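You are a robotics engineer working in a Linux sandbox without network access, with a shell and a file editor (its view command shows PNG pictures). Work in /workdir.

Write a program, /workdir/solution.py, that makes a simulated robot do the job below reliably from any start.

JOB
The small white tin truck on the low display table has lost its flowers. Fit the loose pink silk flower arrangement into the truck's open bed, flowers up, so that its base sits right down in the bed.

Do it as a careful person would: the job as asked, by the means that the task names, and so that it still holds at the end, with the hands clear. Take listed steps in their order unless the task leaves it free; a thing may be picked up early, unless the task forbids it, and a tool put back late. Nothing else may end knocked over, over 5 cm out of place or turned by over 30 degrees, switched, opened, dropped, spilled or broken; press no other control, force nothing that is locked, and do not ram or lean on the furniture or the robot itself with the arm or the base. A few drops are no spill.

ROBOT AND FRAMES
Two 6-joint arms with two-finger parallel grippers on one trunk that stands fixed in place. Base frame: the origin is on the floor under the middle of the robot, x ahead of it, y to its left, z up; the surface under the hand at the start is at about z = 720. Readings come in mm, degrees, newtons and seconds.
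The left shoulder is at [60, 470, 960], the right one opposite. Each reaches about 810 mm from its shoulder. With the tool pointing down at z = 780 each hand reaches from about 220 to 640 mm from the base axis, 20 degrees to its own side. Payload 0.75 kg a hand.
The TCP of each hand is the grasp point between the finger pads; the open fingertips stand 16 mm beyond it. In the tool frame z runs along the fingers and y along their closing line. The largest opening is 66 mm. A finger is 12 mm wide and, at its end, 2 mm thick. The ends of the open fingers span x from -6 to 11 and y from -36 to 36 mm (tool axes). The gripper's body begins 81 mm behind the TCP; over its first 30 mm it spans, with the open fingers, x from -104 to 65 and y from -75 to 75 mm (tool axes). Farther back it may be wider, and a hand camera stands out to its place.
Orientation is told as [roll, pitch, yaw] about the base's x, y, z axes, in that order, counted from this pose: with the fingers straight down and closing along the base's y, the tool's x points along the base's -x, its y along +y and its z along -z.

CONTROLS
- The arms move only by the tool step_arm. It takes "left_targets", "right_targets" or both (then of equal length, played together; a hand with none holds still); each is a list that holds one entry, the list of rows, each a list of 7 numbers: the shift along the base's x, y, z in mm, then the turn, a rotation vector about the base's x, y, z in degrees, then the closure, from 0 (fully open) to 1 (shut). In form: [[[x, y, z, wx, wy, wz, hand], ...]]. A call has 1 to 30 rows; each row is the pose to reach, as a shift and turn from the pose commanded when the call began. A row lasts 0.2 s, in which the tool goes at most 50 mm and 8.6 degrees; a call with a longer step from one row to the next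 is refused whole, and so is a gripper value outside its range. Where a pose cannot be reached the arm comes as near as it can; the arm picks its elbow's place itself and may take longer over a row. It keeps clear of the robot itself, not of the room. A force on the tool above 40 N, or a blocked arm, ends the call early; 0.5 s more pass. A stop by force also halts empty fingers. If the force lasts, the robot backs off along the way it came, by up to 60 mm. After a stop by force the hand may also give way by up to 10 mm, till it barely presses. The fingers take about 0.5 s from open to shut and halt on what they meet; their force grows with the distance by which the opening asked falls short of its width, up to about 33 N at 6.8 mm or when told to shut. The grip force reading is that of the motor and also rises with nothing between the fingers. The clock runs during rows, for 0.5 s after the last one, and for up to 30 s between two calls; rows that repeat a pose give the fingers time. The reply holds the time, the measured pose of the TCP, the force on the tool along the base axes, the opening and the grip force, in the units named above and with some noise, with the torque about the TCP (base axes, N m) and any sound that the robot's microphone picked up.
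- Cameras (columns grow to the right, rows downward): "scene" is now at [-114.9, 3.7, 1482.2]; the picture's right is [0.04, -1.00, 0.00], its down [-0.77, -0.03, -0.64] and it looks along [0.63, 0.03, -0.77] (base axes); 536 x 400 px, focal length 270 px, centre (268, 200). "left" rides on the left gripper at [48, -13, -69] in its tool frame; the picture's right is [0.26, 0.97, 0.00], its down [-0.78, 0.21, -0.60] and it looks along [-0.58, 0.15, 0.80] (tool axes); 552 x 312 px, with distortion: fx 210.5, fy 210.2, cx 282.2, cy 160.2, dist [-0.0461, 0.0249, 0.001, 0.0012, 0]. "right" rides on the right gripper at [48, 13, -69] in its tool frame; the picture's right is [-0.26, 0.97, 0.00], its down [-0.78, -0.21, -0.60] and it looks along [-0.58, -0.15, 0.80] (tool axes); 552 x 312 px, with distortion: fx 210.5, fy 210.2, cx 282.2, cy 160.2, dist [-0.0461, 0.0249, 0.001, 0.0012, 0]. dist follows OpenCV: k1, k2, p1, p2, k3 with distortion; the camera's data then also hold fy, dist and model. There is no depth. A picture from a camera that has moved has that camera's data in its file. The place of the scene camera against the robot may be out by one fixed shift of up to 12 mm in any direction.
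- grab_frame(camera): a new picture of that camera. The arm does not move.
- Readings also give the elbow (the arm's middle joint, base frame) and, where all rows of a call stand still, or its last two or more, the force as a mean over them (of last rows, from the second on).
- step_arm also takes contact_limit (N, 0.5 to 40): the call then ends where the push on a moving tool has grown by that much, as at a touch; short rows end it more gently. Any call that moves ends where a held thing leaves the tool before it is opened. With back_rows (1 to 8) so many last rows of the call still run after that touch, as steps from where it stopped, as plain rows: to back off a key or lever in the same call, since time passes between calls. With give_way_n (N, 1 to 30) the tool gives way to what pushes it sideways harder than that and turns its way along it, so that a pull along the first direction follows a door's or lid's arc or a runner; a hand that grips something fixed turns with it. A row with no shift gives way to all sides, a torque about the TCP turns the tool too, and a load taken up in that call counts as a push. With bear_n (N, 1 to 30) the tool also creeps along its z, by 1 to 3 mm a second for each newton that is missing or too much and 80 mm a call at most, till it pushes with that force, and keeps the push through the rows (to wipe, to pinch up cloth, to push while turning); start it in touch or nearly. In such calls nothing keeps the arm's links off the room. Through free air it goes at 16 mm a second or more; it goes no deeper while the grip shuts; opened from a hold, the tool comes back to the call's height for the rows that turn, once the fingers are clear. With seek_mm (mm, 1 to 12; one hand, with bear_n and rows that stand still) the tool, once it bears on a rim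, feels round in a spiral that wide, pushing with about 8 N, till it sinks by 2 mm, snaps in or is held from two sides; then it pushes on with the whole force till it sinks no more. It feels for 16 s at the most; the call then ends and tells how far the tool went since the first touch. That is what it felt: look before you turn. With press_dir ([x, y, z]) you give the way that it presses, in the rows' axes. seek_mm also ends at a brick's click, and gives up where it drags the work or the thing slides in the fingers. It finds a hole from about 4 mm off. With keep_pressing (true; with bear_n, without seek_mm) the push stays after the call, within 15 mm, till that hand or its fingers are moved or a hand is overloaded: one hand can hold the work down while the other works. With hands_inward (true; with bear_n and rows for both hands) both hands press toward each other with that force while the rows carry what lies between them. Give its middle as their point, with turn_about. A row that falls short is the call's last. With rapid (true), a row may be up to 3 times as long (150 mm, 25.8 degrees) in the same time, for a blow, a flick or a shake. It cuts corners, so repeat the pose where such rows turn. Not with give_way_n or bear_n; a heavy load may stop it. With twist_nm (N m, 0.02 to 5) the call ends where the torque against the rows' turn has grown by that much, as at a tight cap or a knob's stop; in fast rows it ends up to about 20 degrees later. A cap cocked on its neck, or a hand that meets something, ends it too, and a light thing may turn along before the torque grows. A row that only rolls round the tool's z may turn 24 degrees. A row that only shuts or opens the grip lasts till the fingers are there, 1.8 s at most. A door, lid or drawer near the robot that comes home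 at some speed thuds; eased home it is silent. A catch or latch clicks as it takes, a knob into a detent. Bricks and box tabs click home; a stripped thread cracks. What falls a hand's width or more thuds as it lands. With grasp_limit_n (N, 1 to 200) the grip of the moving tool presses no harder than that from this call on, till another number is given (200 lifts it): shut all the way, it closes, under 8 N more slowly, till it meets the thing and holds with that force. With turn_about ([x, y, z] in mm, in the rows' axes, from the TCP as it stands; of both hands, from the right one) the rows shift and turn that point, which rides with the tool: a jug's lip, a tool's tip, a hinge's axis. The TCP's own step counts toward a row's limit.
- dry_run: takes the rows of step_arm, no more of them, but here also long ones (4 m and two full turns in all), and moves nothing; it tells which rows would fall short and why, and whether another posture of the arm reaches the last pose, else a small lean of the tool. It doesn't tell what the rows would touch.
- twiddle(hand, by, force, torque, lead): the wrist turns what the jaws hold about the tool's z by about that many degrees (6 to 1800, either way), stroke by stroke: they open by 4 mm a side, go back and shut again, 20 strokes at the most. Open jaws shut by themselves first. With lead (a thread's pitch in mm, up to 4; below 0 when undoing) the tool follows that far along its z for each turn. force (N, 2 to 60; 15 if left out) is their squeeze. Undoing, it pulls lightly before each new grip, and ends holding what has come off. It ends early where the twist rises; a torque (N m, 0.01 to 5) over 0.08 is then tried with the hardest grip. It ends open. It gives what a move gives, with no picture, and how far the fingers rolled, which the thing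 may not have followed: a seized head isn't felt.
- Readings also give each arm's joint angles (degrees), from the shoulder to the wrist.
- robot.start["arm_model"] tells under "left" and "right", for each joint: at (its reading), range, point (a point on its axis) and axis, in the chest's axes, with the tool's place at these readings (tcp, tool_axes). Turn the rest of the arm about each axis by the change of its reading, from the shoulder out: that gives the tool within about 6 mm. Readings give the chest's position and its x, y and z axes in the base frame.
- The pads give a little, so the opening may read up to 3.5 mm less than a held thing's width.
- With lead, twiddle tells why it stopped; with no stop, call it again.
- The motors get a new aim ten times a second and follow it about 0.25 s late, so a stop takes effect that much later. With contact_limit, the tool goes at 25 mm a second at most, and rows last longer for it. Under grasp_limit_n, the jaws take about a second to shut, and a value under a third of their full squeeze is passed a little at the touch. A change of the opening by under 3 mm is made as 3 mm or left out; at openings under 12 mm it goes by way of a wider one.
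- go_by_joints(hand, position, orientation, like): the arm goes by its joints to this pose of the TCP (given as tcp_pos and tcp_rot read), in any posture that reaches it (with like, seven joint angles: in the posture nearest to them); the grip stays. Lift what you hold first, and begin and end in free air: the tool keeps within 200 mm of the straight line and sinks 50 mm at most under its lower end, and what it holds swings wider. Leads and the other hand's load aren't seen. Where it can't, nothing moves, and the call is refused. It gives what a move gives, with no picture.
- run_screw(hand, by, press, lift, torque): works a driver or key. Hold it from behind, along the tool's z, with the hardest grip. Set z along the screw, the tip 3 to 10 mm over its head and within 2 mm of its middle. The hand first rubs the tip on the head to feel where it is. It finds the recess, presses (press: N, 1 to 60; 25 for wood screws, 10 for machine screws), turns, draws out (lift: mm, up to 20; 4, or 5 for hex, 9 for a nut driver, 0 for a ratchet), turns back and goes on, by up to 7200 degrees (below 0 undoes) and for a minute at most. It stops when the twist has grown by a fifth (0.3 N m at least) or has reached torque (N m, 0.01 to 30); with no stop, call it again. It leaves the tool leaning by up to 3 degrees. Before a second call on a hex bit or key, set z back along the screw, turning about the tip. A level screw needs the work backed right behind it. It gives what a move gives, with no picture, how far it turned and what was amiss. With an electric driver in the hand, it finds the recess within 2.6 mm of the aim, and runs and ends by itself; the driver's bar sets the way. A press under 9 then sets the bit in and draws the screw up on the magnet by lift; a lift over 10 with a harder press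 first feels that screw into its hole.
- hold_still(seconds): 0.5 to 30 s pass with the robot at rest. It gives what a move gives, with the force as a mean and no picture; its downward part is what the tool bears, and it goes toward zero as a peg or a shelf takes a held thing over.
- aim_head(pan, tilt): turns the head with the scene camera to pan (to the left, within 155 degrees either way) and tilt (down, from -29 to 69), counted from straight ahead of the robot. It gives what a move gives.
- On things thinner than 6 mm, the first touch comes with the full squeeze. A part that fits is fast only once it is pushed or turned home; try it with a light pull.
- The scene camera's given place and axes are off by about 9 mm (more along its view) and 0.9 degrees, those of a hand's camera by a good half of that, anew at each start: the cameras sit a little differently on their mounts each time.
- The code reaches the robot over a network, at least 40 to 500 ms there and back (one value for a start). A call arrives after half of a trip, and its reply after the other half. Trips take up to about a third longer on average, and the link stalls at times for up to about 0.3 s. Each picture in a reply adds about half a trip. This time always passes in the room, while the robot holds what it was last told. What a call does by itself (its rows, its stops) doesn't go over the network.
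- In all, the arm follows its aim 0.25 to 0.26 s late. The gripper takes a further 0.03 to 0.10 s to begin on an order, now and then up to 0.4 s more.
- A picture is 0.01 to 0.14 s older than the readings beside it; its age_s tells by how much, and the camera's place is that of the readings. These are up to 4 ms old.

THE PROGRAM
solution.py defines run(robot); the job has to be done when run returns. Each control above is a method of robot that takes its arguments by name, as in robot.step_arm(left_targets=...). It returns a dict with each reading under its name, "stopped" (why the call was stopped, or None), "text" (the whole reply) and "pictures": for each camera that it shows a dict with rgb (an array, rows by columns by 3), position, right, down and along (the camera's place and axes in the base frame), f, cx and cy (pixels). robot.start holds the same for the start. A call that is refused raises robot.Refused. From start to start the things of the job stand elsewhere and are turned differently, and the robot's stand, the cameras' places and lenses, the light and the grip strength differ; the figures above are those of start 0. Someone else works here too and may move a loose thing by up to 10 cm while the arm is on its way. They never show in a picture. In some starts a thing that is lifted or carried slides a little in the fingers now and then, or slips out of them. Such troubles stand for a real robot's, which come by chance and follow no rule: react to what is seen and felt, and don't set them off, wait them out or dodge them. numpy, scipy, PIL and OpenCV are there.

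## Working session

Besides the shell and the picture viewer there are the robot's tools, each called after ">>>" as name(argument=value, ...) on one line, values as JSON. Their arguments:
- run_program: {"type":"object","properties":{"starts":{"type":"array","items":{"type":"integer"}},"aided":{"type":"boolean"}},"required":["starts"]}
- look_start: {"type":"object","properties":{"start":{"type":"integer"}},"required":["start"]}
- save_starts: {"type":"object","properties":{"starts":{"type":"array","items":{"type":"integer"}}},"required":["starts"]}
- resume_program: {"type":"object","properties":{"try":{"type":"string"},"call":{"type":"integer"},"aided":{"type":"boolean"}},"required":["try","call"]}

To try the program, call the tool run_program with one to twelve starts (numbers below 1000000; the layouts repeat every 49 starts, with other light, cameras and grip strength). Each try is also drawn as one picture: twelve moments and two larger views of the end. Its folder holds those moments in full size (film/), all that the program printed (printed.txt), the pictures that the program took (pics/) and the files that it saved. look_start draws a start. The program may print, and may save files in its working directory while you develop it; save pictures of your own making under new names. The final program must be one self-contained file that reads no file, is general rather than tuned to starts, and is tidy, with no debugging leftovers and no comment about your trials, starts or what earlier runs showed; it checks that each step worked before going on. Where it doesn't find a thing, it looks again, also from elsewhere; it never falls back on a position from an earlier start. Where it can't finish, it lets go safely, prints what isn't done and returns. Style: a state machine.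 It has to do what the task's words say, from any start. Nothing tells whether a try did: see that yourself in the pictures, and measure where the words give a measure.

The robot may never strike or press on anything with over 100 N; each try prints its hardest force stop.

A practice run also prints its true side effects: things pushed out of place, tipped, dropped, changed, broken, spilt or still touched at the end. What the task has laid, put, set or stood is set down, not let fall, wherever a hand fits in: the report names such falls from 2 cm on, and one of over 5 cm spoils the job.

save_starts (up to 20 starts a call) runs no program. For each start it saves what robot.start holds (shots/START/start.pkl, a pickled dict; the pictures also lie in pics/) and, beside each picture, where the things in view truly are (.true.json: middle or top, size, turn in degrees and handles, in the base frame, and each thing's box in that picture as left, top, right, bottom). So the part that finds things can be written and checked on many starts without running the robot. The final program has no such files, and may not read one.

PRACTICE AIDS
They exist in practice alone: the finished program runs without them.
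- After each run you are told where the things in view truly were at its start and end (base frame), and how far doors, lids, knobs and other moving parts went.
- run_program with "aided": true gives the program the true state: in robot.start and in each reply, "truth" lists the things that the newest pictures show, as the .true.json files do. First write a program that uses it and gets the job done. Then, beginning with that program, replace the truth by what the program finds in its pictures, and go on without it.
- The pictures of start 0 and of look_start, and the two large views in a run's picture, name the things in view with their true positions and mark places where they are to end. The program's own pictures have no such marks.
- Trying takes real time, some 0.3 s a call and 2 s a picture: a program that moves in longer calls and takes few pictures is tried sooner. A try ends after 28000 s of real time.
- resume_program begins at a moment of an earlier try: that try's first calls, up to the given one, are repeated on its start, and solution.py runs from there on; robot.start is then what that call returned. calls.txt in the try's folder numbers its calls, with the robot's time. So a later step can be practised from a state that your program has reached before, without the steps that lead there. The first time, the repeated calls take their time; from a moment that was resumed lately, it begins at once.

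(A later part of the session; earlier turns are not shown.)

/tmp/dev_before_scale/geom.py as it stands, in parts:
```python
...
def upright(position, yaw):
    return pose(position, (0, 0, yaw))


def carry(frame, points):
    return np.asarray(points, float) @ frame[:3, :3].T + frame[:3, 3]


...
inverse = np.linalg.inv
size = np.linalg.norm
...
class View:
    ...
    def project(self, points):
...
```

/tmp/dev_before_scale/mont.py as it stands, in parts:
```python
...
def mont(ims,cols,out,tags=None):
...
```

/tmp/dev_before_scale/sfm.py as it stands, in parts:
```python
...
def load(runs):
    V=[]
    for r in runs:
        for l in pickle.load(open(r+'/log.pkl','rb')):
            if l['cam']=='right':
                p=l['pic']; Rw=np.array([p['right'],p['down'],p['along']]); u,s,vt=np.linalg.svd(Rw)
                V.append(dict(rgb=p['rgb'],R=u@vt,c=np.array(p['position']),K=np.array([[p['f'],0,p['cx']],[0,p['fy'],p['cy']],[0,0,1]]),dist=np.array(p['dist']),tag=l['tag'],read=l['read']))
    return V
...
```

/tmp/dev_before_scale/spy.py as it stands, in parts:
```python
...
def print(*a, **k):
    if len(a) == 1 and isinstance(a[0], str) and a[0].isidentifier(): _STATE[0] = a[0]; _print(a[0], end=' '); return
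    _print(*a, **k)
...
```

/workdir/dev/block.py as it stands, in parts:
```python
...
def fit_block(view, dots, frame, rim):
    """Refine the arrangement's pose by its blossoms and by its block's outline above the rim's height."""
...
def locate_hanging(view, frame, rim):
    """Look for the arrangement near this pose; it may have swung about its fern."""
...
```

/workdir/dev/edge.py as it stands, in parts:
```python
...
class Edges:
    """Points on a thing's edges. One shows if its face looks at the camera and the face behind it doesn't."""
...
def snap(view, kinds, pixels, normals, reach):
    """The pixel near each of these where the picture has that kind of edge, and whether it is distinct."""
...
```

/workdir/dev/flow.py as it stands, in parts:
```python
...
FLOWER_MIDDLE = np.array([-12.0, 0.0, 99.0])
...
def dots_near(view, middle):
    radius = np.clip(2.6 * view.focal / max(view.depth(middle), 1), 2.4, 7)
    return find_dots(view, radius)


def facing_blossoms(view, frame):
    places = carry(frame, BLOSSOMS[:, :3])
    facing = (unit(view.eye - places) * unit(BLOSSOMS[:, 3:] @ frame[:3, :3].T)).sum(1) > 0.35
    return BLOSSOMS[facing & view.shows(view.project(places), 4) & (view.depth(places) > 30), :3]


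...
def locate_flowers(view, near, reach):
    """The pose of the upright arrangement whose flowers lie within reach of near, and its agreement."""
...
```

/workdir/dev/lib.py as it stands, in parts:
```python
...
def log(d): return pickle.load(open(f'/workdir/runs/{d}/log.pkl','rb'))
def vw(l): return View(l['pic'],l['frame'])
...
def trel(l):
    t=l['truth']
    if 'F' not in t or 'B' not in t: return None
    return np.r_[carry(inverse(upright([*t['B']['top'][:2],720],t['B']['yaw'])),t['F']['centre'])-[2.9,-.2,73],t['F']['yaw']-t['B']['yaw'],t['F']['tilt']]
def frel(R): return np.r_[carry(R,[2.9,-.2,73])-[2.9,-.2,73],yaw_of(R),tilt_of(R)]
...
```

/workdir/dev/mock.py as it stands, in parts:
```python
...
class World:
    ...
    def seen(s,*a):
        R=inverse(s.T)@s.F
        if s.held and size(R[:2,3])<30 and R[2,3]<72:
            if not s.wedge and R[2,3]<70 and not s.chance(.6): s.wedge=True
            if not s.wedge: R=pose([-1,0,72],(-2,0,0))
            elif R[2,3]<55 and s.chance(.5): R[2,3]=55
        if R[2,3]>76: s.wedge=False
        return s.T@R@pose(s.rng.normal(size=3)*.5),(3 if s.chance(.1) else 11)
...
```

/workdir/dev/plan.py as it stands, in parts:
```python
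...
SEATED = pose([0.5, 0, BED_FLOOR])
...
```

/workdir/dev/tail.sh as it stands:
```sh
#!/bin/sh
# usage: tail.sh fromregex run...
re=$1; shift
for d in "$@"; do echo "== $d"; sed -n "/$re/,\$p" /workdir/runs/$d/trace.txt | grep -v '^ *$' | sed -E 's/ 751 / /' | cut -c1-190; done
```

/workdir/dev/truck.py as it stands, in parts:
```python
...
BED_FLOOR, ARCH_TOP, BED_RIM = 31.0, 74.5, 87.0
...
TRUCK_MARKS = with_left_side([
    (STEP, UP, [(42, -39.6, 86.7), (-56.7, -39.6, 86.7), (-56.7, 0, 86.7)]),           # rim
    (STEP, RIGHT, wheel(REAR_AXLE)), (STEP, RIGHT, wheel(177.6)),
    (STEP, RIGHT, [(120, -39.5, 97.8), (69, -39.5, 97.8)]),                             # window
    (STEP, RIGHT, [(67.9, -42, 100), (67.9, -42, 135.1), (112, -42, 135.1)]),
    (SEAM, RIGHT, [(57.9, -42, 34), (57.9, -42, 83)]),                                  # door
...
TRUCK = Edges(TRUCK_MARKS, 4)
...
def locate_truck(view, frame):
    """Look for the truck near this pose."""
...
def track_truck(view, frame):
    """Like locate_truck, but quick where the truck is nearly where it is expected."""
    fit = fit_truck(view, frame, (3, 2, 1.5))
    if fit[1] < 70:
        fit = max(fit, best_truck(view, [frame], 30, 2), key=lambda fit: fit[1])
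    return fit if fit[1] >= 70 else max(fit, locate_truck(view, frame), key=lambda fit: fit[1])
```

```bash
cd /workdir; sh dev/tail.sh '^align' 041_start6
```

```text
== 041_start6
align@67 #8r T95 H7.7 [-17.6 -3.5 128.6 0.3 -0.0 -0.6] RL[128 129] true [-18 -3 128] B[517 50 0] g8.3 
    e[-2 2 -1] fz4 #9r T82 H8.5 [-2.7 0.1 96.8 0.0 0.7 -0.2] RL[97 97] true [-3 0 96] B[517 50 0] g8.3 
    e[1 -2 2] fz-2 #10r T88 H6.3 [2.0 -5.6 101.9 -0.3 -0.4 0.0] RL[102 102] true [3 -4 100] B[517 50 0] g8.3 
    e[-0 1 -4] fz0 #11r T91 H5.7 [-0.1 0.1 95.0 0.4 0.3 0.1] RL[95 95] true [-0 1 94] B[518 50 0] g8.3 
enter@77 >-2,81,-1.5 e[2 1 5] fz6 #12r T83 H6.4 [-0.3 -2.7 85.0 -2.9 0.1 0.8] RL[87 83] true [-0 -3 85] B[522 50 0] g8.3 
align@81 #13r T86 H6.1 [0.7 -1.2 85.8 -2.2 -0.4 0.9] RL[87 84] true [1 -2 85] B[522 50 0] g8.3 
    e[-1 -1 -2] fz-5 #14r T92 H7.3 [0.1 -1.6 96.3 -0.4 0.5 0.3] RL[97 96] true [-1 -2 96] B[521 50 0] g8.3 
enter@85 >-2,81,-1.5 e[-1 1 -3] fz0 #15r T87 H4.7 #16r T77 H6.3 [-1.2 -0.3 76.8 -1.6 0.6 1.1] RL[78 76] true [-1 -2 78] B[521 50 0] g8.3 
tip_in@91 >-6,74,-3.5 e[1 1 1] fz1 #17r T80 H7.5 [-2.9 -3.0 75.8 -2.9 -0.0 0.7] RL[78 74] true [-2 -3 75] B[519 47 1] g8.3 
    >-6,72,-3.5 e[-1 1 0] fz2 #18r T68 H6.6 [-3.5 -3.8 74.5 -2.1 -0.2 0.5] RL[76 73] true [-2 -1 71] B[518 46 1] g8.3 
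lean@97 >4,73,-3.5 e[-2 -4 2] fz-1 #19r T71 H7.5 [-1.9 -1.7 74.4 -3.9 -0.6 0.2] RL[77 72] true [-1 0 73] B[517 48 1] g8.3 
wedge@101 >6,70,0.3 e[-2 -3 2] fz-2 #20r T64 H6.7 [0.5 1.0 69.6 -1.8 -0.3 1.2] RL[71 68] true [0 -0 72] B[516 50 0] g8.3 
    >6,69,0.8 e[0 -2 3] fz-4 #21r T64 H7.2 [0.9 2.6 72.3 1.0 0.4 0.6] RL[72 73] true [2 1 74] B[516 51 0] g8.2 
    >4,65,0.3 e[1 -1 6] fz2 #22r T68 H7.1 [0.7 0.6 71.9 -0.8 -0.6 1.0] RL[72 71] true [1 0 74] B[519 51 0] g8.2 
enter@111 >-2,81,-1.5 e[1 0 -1] fz-7 #23r T70 H6.3 [-2.2 -2.9 80.1 -1.3 1.2 1.5] RL[81 80] true [-1 -2 81] B[518 51 0] g8.2 
tip_in@114 >-6,74,-3.5 e[-1 1 -3] fz0 #24r T58 H7.3 [-2.2 -1.2 70.5 -2.4 -0.5 0.7] RL[72 69] true [-1 -2 71] B[518 50 0] g8.2 
lean@119 >4,73,-3.5 e[-2 -1 -3] fz-0 #25r T67 H8.9 [0.3 1.1 69.3 -3.8 -0.4 -0.2] RL[72 67] true [-0 0 70] B[516 51 0] g8.2 
    >4,73,-3.5 e[-1 -1 3] fz-4 #26r T71 H6.9 [0.7 1.2 76.3 -3.6 -0.2 1.0] RL[79 74] true [-1 -0 77] B[516 53 -1] g8.2 
wedge@126 >6,70,0.3 e[-1 -2 -1] fz-2 #27r T66 H6.8 [0.7 1.3 68.6 -1.4 0.5 1.6] RL[70 68] true [0 -1 71] B[516 54 -1] g8.2 
lower@129 >0,58,0.0 e[4 1 3] fz6 #28r T63 H8.2 [-1.1 0.0 64.2 0.9 -0.9 0.2] RL[63 65] true [-1 -1 64] B[525 54 -1] g8.2 
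    >0,53,0.0 e[-1 1 2] fz0 #29r T62 H7.9 [-0.1 2.2 53.3 -0.8 -1.1 -0.1] RL[54 53] true [-0 -1 55] B[518 54 -1] g8.2 
    >0,42,0.0 e[2 3 3] fz2 #30r T56 H6.7 [-2.0 0.3 45.5 -0.9 0.0 -0.0] RL[46 45] true [-2 -2 47] B[522 54 -1] g8.2 
    >0,34,0.0 e[5 1 9] fz10 #31r T57 H7.2 [-0.9 1.1 45.7 -0.0 -1.1 -0.2] RL[45 45] true [-1 0 46] B[526 53 -1] g8.3 
    g8.3> e[-2 1 -4] fz-9 
inspect@151 #32r T58 H8.0 H8.0 H8.0 H8.0 [-1.0 0.7 46.6 0.5 -1.2 -0.1] RL[46 47] true [-1 1 46] B[526 53 -1] g66.0 
press@151 e[-1 1 -5] fz-7 e[-1 1 -6] fz5 e[3 1 13] fz8 #33r T41 #34r T64 H4.0 H4.0 #35r T42 H7.7 H7.7 [-0.6 2.8 29.2 -0.3 0.0 0.8] RL[29 29] true [-2 -0 32] B[519 53 -1] g0.0 
    e[2 -2 9] fz-8 
inspect@173 #36r T35 #37r T41 #38r T33 #39r T29 #40r T48 H3.4 H3.0 H3.1 H3.0 UNSEEN true [-2 0 32] y0 t0 B[519 53 -1] g0.0 
recover@192 g0.0> 
survey@199 #41s 
sight_truck@202 #42r #43r #44r 
survey@213 #45s #46s #47s #48s #49l #50r 
give_up@232 
```

```bash
cd /workdir/dev; cat mont.py crop.py lib.py; python3 mont.py ../runs/041_start6 '[8,15,27,33,34,35,36,37,40]' 3
```

```text
import sys,pickle,numpy as np,cv2
def mont(ims,cols,out,tags=None):
    h=max(i.shape[0] for i in ims);w=max(i.shape[1] for i in ims)
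    rows=(len(ims)+cols-1)//cols
    W=np.zeros((rows*h,cols*w,3),np.uint8)
    for k,i in enumerate(ims):
        i=np.ascontiguousarray(i)
        if i.ndim==2: i=np.dstack([i]*3)
        if tags: cv2.putText(i,str(tags[k]),(4,16),0,0.55,(0,255,255),2)
        W[k//cols*h:k//cols*h+i.shape[0],k%cols*w:k%cols*w+i.shape[1]]=i
    cv2.imwrite(out,W[:,:,::-1])
if __name__=='__main__':
    L=pickle.load(open(sys.argv[1]+'/log.pkl','rb'))
    idx=[i for i,l in enumerate(L) if l['cam']!='scene']
    if len(sys.argv)>2: idx=eval(sys.argv[2])
    mont([L[i]['pic']['rgb'][::-1,::-1].copy() for i in idx],int(sys.argv[3]) if len(sys.argv)>3 else 4,'/tmp/a.png',[f"{i} {L[i]['tag']}" for i in idx])
import sys; sys.path.insert(0,'/workdir/dev')
from mont import *
ims=[];tags=[]
for a in sys.argv[2:]:
    d,idx=a.split(':'); L=pickle.load(open(f'/workdir/runs/{d}/log.pkl','rb'))
    for i in eval('['+idx+']'):
        im=L[i]['pic']['rgb'][::-1,::-1][80:312,150:410]; ims.append(cv2.resize(im,None,fx=1.5,fy=1.5,interpolation=cv2.INTER_CUBIC)); tags.append(f"{d[4:]} {i}")
mont(ims,int(sys.argv[1]),'/tmp/a.png',tags)
from reach import *
for f in ('flow','edge','fing','truck','arms','plan','block','job'): exec(open(f'/workdir/dev/{f}.py').read())
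import time
def start(s): return pickle.load(open(f'/workdir/shots/{s}/start.pkl','rb'))
def readT(r,h): return pose(r[h+'_tcp_pos'],Rot.from_euler('xyz',r[h+'_tcp_rot'],degrees=True).as_matrix())@DOWN
def draw(v,E,F,s=2,half=(130,85),mid=(70,0,65),flip=True):
    i,px,nm=E.seen(v,F); fo,ok=snap(v,E.kinds[i],px,nm,1.5)
    c=v.project(carry(F,mid)); o=np.round(c-half).astype(int)
    im=cv2.warpAffine(v.rgb,np.array([[s,0,-o[0]*s],[0,s,-o[1]*s]],float),(2*half[0]*s,2*half[1]*s),flags=cv2.INTER_CUBIC).clip(0,255).astype(np.uint8)
    for p,f,k in zip(px,fo,ok):
        cv2.circle(im,tuple(((p-o)*s*16).astype(int).tolist()),16,(0,160,0) if k and size(f-p)<.6 else (255,0,0),-1,16,4)
    return im[::-1,::-1].copy() if flip else im
def log(d): return pickle.load(open(f'/workdir/runs/{d}/log.pkl','rb'))
def vw(l): return View(l['pic'],l['frame'])
def six(F): return step_between(np.eye(4),F)
def trel(l):
    t=l['truth']
    if 'F' not in t or 'B' not in t: return None
    return np.r_[carry(inverse(upright([*t['B']['top'][:2],720],t['B']['yaw'])),t['F']['centre'])-[2.9,-.2,73],t['F']['yaw']-t['B']['yaw'],t['F']['tilt']]
def frel(R): return np.r_[carry(R,[2.9,-.2,73])-[2.9,-.2,73],yaw_of(R),tilt_of(R)]
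def overlay(v,T,F,s=2,half=(110,100),truck=True):
    c=v.project(carry(T,[15,0,105])); o=np.round(c-half).astype(int)
    im=cv2.warpAffine(v.rgb,np.array([[s,0,-o[0]*s],[0,s,-o[1]*s]],float),(2*half[0]*s,2*half[1]*s),flags=cv2.INTER_CUBIC).clip(0,255).astype(np.uint8)
    pt=lambda p:tuple(((p-o)*s*16).astype(int).tolist())
    for E,G in ((TRUCK,T),(BLOCK_OUTLINE,F))[0 if truck else 1:]:
        if G is None: continue
        i,px,nm=E.seen(v,G); fo,ok=snap(v,E.kinds[i],px,nm,1.5)
        for p,f,k in zip(px,fo,ok): cv2.circle(im,pt(p),16,(0,200,0) if k and size(f-p)<.6 else (255,0,0),-1,16,4)
    if F is not None:
        for d in dots_near(v,carry(F,FLOWER_MIDDLE)): cv2.circle(im,pt(d),70,(0,255,255),1,16,4)
        for p in v.project(carry(F,facing_blossoms(v,F))): cv2.circle(im,pt(p),18,(0,0,255),-1,16,4)
    return im[::-1,::-1].copy()
np.set_printoptions(precision=1)
```

View /tmp/a.png

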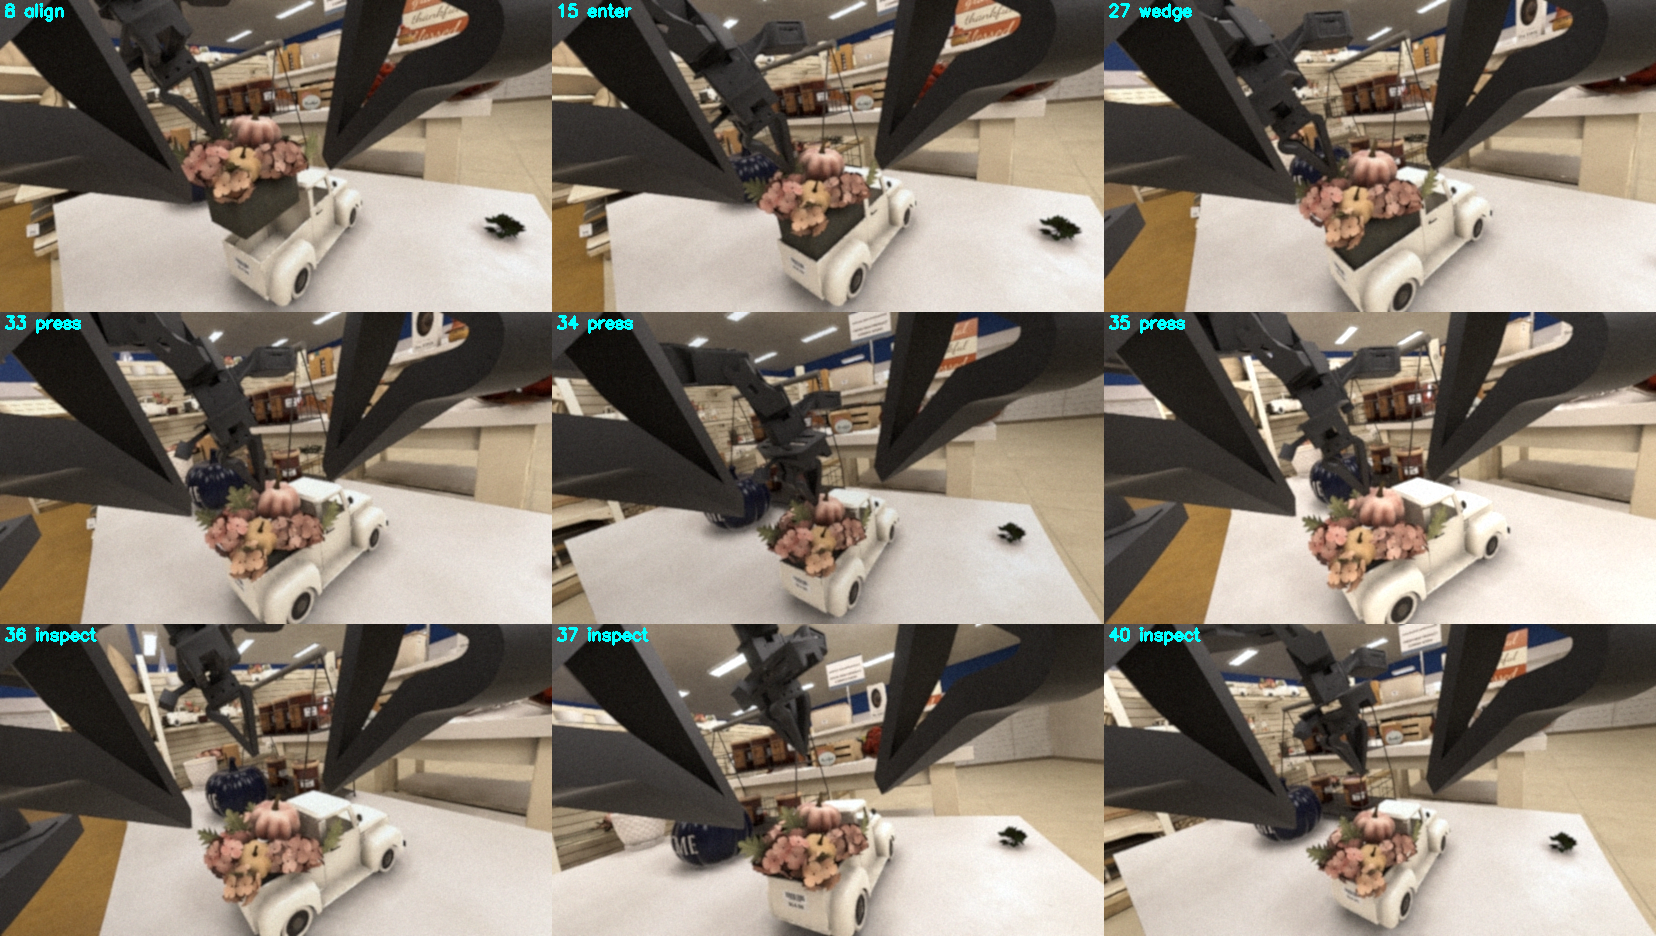

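```bash
cd /workdir/dev; python3 mont.py ../runs/041_start56 '[4,6,13,14,18,19,20,21,22]' 3
```

```text
(no output)
```

View /tmp/a.png

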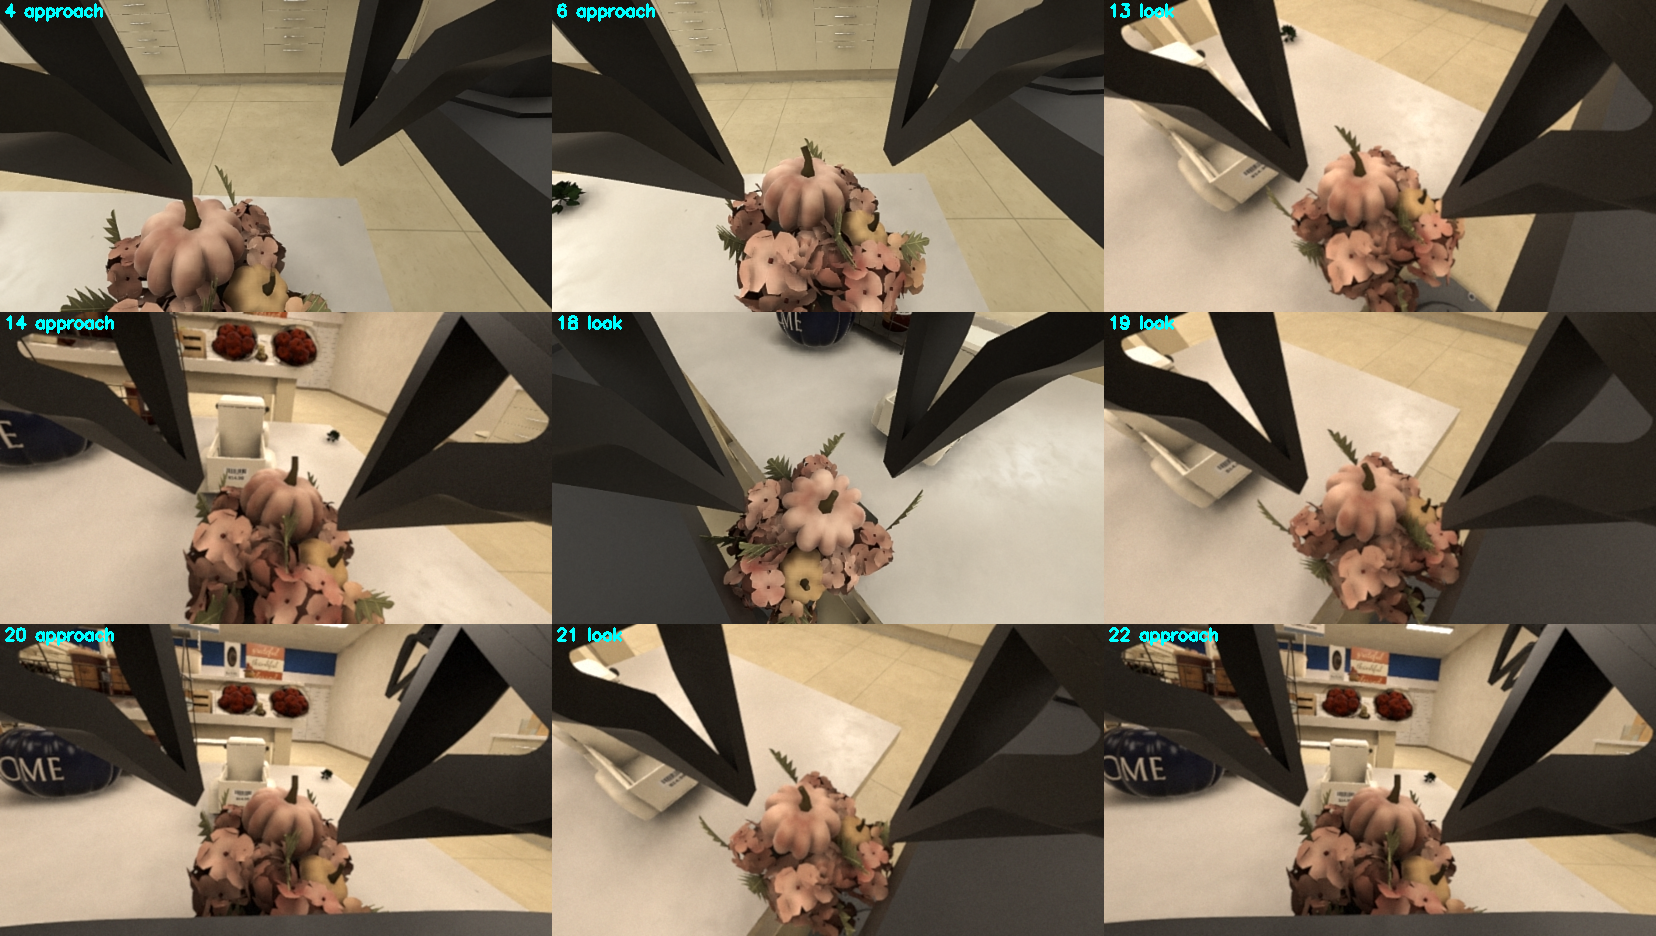

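```bash
cd /workdir/dev; cat > tstat.py <<'E'
import sys,glob,re
import numpy as np
T=[];H=[]
for d in sorted(glob.glob('/workdir/runs/03[6-9]_*')+glob.glob('/workdir/runs/04[1-9]_*')):
    try:t=open(d+'/trace.txt').read()
    except: continue
    ts=[int(x) for x in re.findall(r'r T(-?\d+)',t)]
    hs=[max(map(float,re.findall(r'H(\S+)',m))) for m in re.findall(r'r T-?\d+((?: H\S+)+)',t)]
    if ts: print(d[-12:],'T',min(ts),int(np.median(ts)),'H',min(hs) if hs else None,np.median(hs) if hs else None)
E
python3 tstat.py
```

```text
/036_start11 T 120 120 H 9.6 10.45
/036_start12 T 110 110 H 11.3 11.600000000000001
/036_start16 T 98 100 H 10.2 10.5
s/036_start2 T 88 88 H 8.3 8.7
/036_start27 T 110 112 H 10.2 10.35
s/036_start3 T 111 112 H 9.3 10.4
s/036_start4 T 101 108 H 7.9 9.45
/036_start65 T 107 110 H 8.8 9.1
/037_start11 T 60 107 H 7.0 9.6
/037_start12 T 66 104 H 8.8 10.3
/037_start16 T 51 100 H 8.0 12.0
s/037_start2 T 35 78 H 4.9 8.0
/037_start27 T 58 102 H 8.9 11.45
s/037_start3 T 69 111 H 7.2 9.8
/038_start10 T 40 97 H 7.0 9.7
/038_start14 T 59 109 H 7.9 9.8
/038_start15 T 58 88 H 5.9 6.7
/038_start17 T 53 101 H 6.9 9.0
/038_start19 T 39 67 H 4.4 7.2
/038_start25 T 58 97 H 7.9 10.100000000000001
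/038_start35 T -30 -13 H None None
/038_start47 T 77 105 H 6.2 7.4
s/038_start5 T 70 111 H 8.9 10.3
s/038_start6 T 63 76 H 3.6 7.3
s/038_start7 T 53 94 H 5.0 7.8
s/038_start8 T 69 112 H 7.9 11.2
/039_start10 T 57 95 H 8.3 9.5
/039_start14 T 62 105 H 7.9 10.55
/039_start17 T -8 92 H 2.4 3.4
/039_start26 T 51 98 H 5.9 8.75
/039_start35 T 42 89 H 4.9 8.1
s/039_start6 T 34 82 H 4.8 7.4
s/039_start8 T 55 107 H 9.3 10.55
/041_start10 T 56 98 H 7.1 9.8
/041_start17 T 58 101 H 8.7 10.4
/041_start34 T 48 97 H 8.1 9.8
/041_start44 T 63 109 H 7.1 9.850000000000001
s/041_start6 T 29 66 H 3.4 7.0
/041_start66 T 70 110 H 8.5 11.6
s/041_start7 T 45 90 H 7.7 8.5
```

```bash
cd /workdir/dev; cat > tload.py <<'E'
from lib import *
import glob
FULL=TRUCK
out=[]
for d in sorted(glob.glob('/workdir/runs/03[89]_*')+glob.glob('/workdir/runs/041_*')):
    L=pickle.load(open(d+'/log.pkl','rb'))
    ls=[l for l in L if l['tag'] in('inspect',) and l['cam']=='right'][-1:]
    for l in ls:
        v=vw(l); T0=l['job']['truck_for']['right']
        F,s=track_truck(v,T0)
        i,px,nm=TRUCK.seen(v,F); fo,ok=snap(v,TRUCK.kinds[i],px,nm,1.5)
        e=((px-fo)*nm).sum(1); a=np.where(ok,np.exp(-(e/.7)**2),0)
        out.append((i,a))
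        fs=[locate_truck(v,T0@g)[1] for g in (upright([0,-200,0],0),upright([0,0,0],70),upright([0,0,150],0))]
        print(d[-12:],round(s),len(i),'false',np.round(fs), 'margin',int((np.array(v.grey.shape[::-1])-px.max(0)).min()),int(px.min()))
n=len(TRUCK.points); S=np.zeros(n);C=np.zeros(n)
for i,a in out: S[i]+=a;C[i]+=1
k=0
for kind,face,beh,c in TRUCK_MARKS:
    m=len(Edges([(kind,face,beh,c)],4).points)
    if C[k:k+m].sum(): print(np.round(np.array(c)[[0,-1]]).tolist(),m,round(C[k:k+m].sum()/len(out),1),round(S[k:k+m].sum()/C[k:k+m].sum(),2))
    k+=m
E
python3 tload.py
```

```text
/038_start10 53 304 false [-3. -0. -7.] margin 169 9
/038_start14 65 306 false [ 9. -6.  8.] margin 175 15
/038_start15 58 306 false [7. 1. 8.] margin 175 21
/038_start17 56 301 false [ 7. -9.  9.] margin 180 5
/038_start19 44 248 false [-4.  5. -4.] margin 179 7
/038_start25 66 306 false [-12.   5.   9.] margin 165 42
/038_start47 77 304 false [ 2.  6. 19.] margin 176 4
s/038_start5 70 306 false [2. 2. 2.] margin 166 29
s/038_start7 53 295 false [ 14.  -7. -11.] margin 175 10
s/038_start8 69 306 false [ 6. -5.  3.] margin 174 27
/039_start10 57 306 false [ -8. -13.  -2.] margin 168 15
/039_start14 62 306 false [12.  1.  6.] margin 175 19
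/039_start26 51 306 false [  4. -13.  -0.] margin 179 12
/039_start35 42 271 false [14. -3. -7.] margin 175 12
s/039_start6 44 249 false [ 10.   2. -18.] margin 176 9
s/039_start8 62 306 false [4. 1. 3.] margin 178 16
/041_start10 62 306 false [-12. -15.   5.] margin 174 11
/041_start17 58 306 false [4. 1. 0.] margin 172 10
/041_start34 48 304 false [ 7. -6. -8.] margin 172 8
/041_start44 67 306 false [  3. -10.   5.] margin 178 18
s/041_start6 48 304 false [  3. -21.  16.] margin 186 11
/041_start66 70 306 false [7. 7. 1.] margin 185 4
s/041_start7 46 306 false [14.  5. 17.] margin 185 8
[[42.0, -40.0, 87.0], [-57.0, 0.0, 87.0]] 35 35.0 0.27
[[-57.0, -0.0, 87.0], [42.0, 40.0, 87.0]] 35 35.0 0.15
[[0.0, -60.0, 43.0], [-18.0, -60.0, 43.0]] 24 24.0 0.92
[[187.0, -60.0, 43.0], [169.0, -60.0, 43.0]] 24 23.7 0.88
[[120.0, -40.0, 98.0], [69.0, -40.0, 98.0]] 13 13.0 0.47
[[68.0, -42.0, 100.0], [112.0, -42.0, 135.0]] 20 20.0 0.36
[[58.0, -42.0, 34.0], [58.0, -42.0, 83.0]] 12 12.0 0.64
[[134, -42, 60], [134, -42, 94]] 8 8.0 0.28
[[75.0, -43.0, 84.0], [88.0, -43.0, 84.0]] 3 3.0 0.81
[[152.0, -39.0, 82.0], [198.0, -39.0, 82.0]] 12 12.0 0.6
[[40.0, -62.0, 25.0], [135.0, -62.0, 25.0]] 24 24.0 0.96
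[[57.0, 0.0, 136.0], [57.0, -38.0, 136.0]] 10 10.0 0.38
[[57.0, 38.0, 136.0], [57.0, -0.0, 136.0]] 10 10.0 0.35
[[57.0, -42.0, 93.0], [57.0, -42.0, 130.0]] 9 9.0 0.43
[[57.0, 42.0, 130.0], [57.0, 42.0, 93.0]] 9 9.0 0.21
[[-59.0, 0.0, 70.0], [-59.0, -15.0, 62.0]] 6 5.5 0.27
[[-59.0, 15.0, 62.0], [-59.0, -0.0, 70.0]] 6 5.3 0.7
[[-59.0, 0.0, 54.0], [-59.0, -11.0, 54.0]] 3 2.7 0.85
[[-59.0, 11.0, 54.0], [-59.0, -0.0, 54.0]] 3 2.6 0.77
[[-59.0, 0.0, 27.0], [-59.0, -40.0, 27.0]] 10 8.6 0.97
[[-59.0, 40.0, 27.0], [-59.0, -0.0, 27.0]] 10 8.4 0.95
[[-59.0, -42.0, 45.0], [-59.0, -42.0, 83.0]] 10 9.2 0.61
[[-59.0, 42.0, 83.0], [-59.0, 42.0, 45.0]] 10 8.5 0.46
```

```bash
cd /workdir/dev; cat > tpoor.py <<'E'
from lib import *
import glob
R=[]
for d in '038_start6 039_start6 041_start6 038_start19 037_start2 038_start7 039_start35 038_start15 039_start26'.split():
    L=log(d)
    for k,l in enumerate(L):
        if l['tag'] not in ('align','enter','tip_in','lean','wedge','lower','inspect','press') or l['cam']!='right': continue
        tr=trel(l)
        if tr is None: continue
        v=vw(l); j=l['job']; T,s=track_truck(v,j['truck_for']['right'])
        if s<25: continue
        nxt=[m.get('seen') for m in L[k:] if m.get('seen') is not None]
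        if not nxt: nxt=[SEATED]
        g=nxt[0].copy(); g[:3,3]=tr[:3]+np.random.default_rng(k).normal(size=3)*2
        F,h=locate_hanging(v,T@g,carry(T,[0,0,BED_RIM])[2])
        if F is None: continue
        e=frel(inverse(T)@F)-tr
        R.append((h,size(e[:3]),size(v.eye-T[:3,3]-[0,0,110])))
        if h<6: print(d,k,l['tag'],'T%d H%.1f'%(s,h),e,'dist %d'%R[-1][2])
R=np.array(R)
for a,b in ((0,4),(4,5),(5,6),(6,7),(7,8),(8,20)):
    m=(R[:,0]>=a)&(R[:,0]<b); print(a,b,m.sum(),np.percentile(R[m,1],[50,90,100]) if m.any() else '')
E
python3 tpoor.py
```

```text
038_start6 9 align T82 H5.5 [-0.1 -1.   1.3 -0.5 -0. ] dist 331
038_start6 51 align T84 H5.9 [ 2.   2.5 -2.2 -0.   0. ] dist 320
038_start6 54 align T69 H5.2 [ 0.5 -2.4  1.6 -0.2 -0.6] dist 325
038_start6 55 align T64 H3.8 [  6.2 -24.1  13.2   4.7   5.2] dist 396
038_start6 56 align T73 H4.8 [ 0.1  2.8 -0.9  0.9 -0. ] dist 322
038_start6 57 align T71 H4.1 [-6.4 -5.   7.6  2.7  2. ] dist 348
038_start6 58 align T73 H3.8 [5.3 8.8 2.8 1.2 3.7] dist 360
039_start6 13 enter T92 H4.8 [ 4.   9.5  1.3  1.7 -1.3] dist 333
039_start6 23 wedge T69 H5.8 [-0.1  0.9 -0.8  0.4  0.6] dist 305
039_start6 29 inspect T33 H5.7 [ 0.7  0.9 -0.9 -0.4  0.9] dist 306
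039_start6 30 inspect T42 H4.9 [ 0.3  1.7 -6.4  0.5  4.8] dist 369
041_start6 10 align T87 H5.8 [-1.2 -2.6  2.8 -0.2 -0.4] dist 334
041_start6 11 align T91 H5.7 [ 0.2 -0.6  1.   0.1 -0.5] dist 333
041_start6 15 enter T87 H4.7 [1.7 8.2 1.  2.7 1.8] dist 335
041_start6 34 press T63 H4.0 [ 2.   2.9  2.5  0.1 -0.8] dist 372
041_start6 37 inspect T41 H4.5 [1.5 0.9 4.4 0.1 3. ] dist 318
041_start6 38 inspect T33 H4.7 [-0.2 -1.9  0.2 -0.4  1.3] dist 337
041_start6 40 inspect T48 H3.4 [ 0.2 -7.6 -0.2 -3.8  4.6] dist 367
038_start19 11 tip_in T71 H4.4 [ 4.5  9.2  1.1  1.6 -2.1] dist 328
038_start19 16 enter T71 H6.0 [-0.9  1.1 -0.7  0.   0.3] dist 302
038_start19 31 press T47 H5.3 [ 1.7 12.2  2.   4.4  5.6] dist 326
037_start2 23 press T42 H4.9 [-1.2 -0.3 -0.4  0.3  0.8] dist 322
038_start7 13 align T86 H5.6 [-0.6 -1.3  1.4  0.2 -0.2] dist 350
038_start7 15 align T113 H5.0 [3.8 7.4 1.5 2.2 3.2] dist 360
039_start35 22 lower T90 H5.9 [ 0.5  1.9 -2.1  0.2  0.6] dist 338
039_start35 26 inspect T56 H4.9 [-1.4 -1.2  1.  -0.2  0.6] dist 341
038_start15 10 align T95 H6.0 [-1.8 -2.6  1.9 -0.3 -0.1] dist 336
038_start15 20 wedge T83 H5.9 [-1.7 -0.5  0.7  0.5  0.2] dist 337
039_start26 12 tip_in T104 H6.0 [-1.8 -1.1  1.8  0.4 -0.3] dist 337
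039_start26 14 lean T106 H5.9 [-1.3 -0.3  1.9 -0.3 -1.1] dist 337
039_start26 17 enter T95 H5.9 [-1.4  1.2 -0.8  0.6 -0.9] dist 335
0 4 4 [ 9.1 22.9 28.2]
4 5 10 [ 5.6 10.5 11.1]
5 6 17 [ 2.3  5.8 12.5]
6 7 50 [1.5 3.1 5.1]
7 8 77 [1.4 3.5 6.9]
8 20 64 [1.4 3.6 7.1]
```

```bash
cd /workdir/dev; cat > tov.py <<'E'
from lib import *
from mont import mont
ims=[];tags=[]
for d,k in (('041_start6',11),('041_start6',27),('041_start6',38),('038_start19',16),('041_start17',12),('039_start26',14)):
    L=log(d); l=L[k]; v=vw(l); j=l['job']; T,s=track_truck(v,j['truck_for']['right'])
    g=l.get('seen'); g=SEATED if g is None else g
    F,h=locate_hanging(v,T@g,carry(T,[0,0,BED_RIM])[2])
    c=v.project(carry(F,[-10,0,95])); o=np.round(c-[65,50]).astype(int); s=4
    im=cv2.warpAffine(v.rgb,np.array([[s,0,-o[0]*s],[0,s,-o[1]*s]],float),(130*s,100*s),flags=cv2.INTER_CUBIC).clip(0,255).astype(np.uint8)
    pt=lambda p:tuple(((p-o)*s*16).astype(int).tolist())
    for dd in dots_near(v,carry(F,FLOWER_MIDDLE)): cv2.circle(im,pt(dd),140,(0,255,255),1,16,4)
    for p in v.project(carry(F,facing_blossoms(v,F))): cv2.circle(im,pt(p),20,(0,0,255),-1,16,4)
    ims.append(im[::-1,::-1].copy()); tags.append('%s %d H%.1f'%(d[4:],k,h))
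mont(ims,3,'/tmp/a.png',tags)
E
python3 tov.py
```

```text
(no output)
```

View /tmp/a.png

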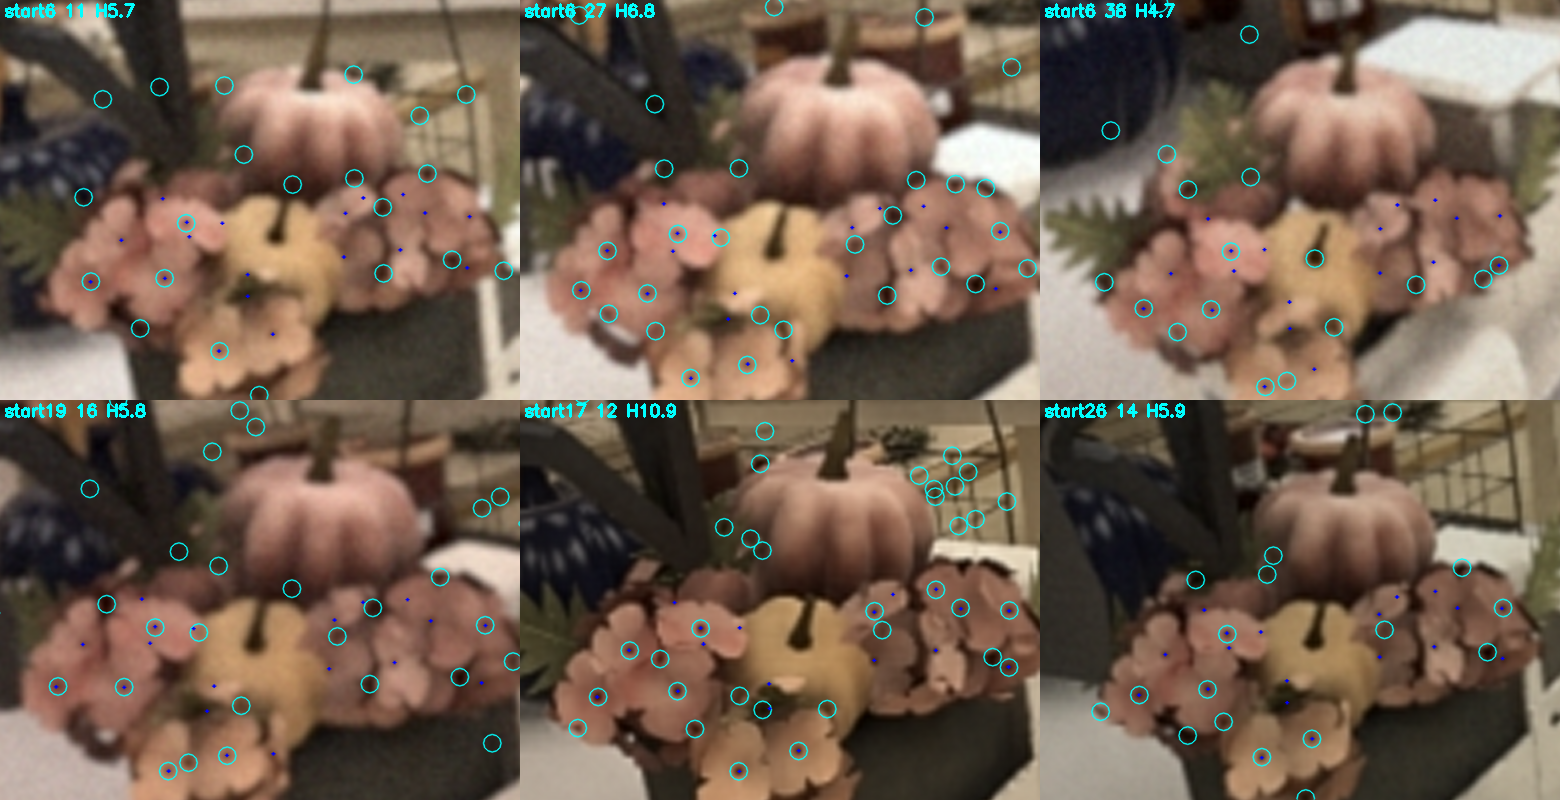

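```bash
cd /workdir/dev; cat > tland0.py <<'E'
from lib import *
import glob
out=[]
for d in sorted(glob.glob('/workdir/runs/03[6-9]_*')+glob.glob('/workdir/runs/041_*'))[int(sys.argv[1])::2]:
    L=pickle.load(open(d+'/log.pkl','rb'))
    for k,l in enumerate(L):
        if l['cam']=='scene': continue
        v=vw(l); j=l['job']; tr=trel(l)
        if l.get('seen') is not None:
            T,s=track_truck(v,j['truck_for']['right'])
            if s<28: continue
            rim=carry(T,[0,0,BED_RIM])[2]; dots=dots_near(v,carry(T@l['seen'],FLOWER_MIDDLE))
            F,h=fit_block(v,dots,T@l['seen'],rim)
            out.append(dict(run=d[-12:],k=k,kind='watch',F=F,T=T,h=h,dots=dots,pic=l['pic'],frame=l['frame'],tr=tr))
        elif l['tag'] in('look','approach') and j['spot'] is not None:
            F,h=locate_flowers(v,j['spot'],120)
            if h<6.5: continue
            out.append(dict(run=d[-12:],k=k,kind=l['tag'],F=F,T=None,h=h,dots=dots_near(v,carry(F,FLOWER_MIDDLE)),pic=l['pic'],frame=l['frame'],tr=tr))
pickle.dump(out,open('/tmp/land%s.pkl'%sys.argv[1],'wb')); print(len(out))
E
(OMP_NUM_THREADS=1 python3 tland0.py 0 & OMP_NUM_THREADS=1 python3 tland0.py 1; wait)
```

```text
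498
527
```

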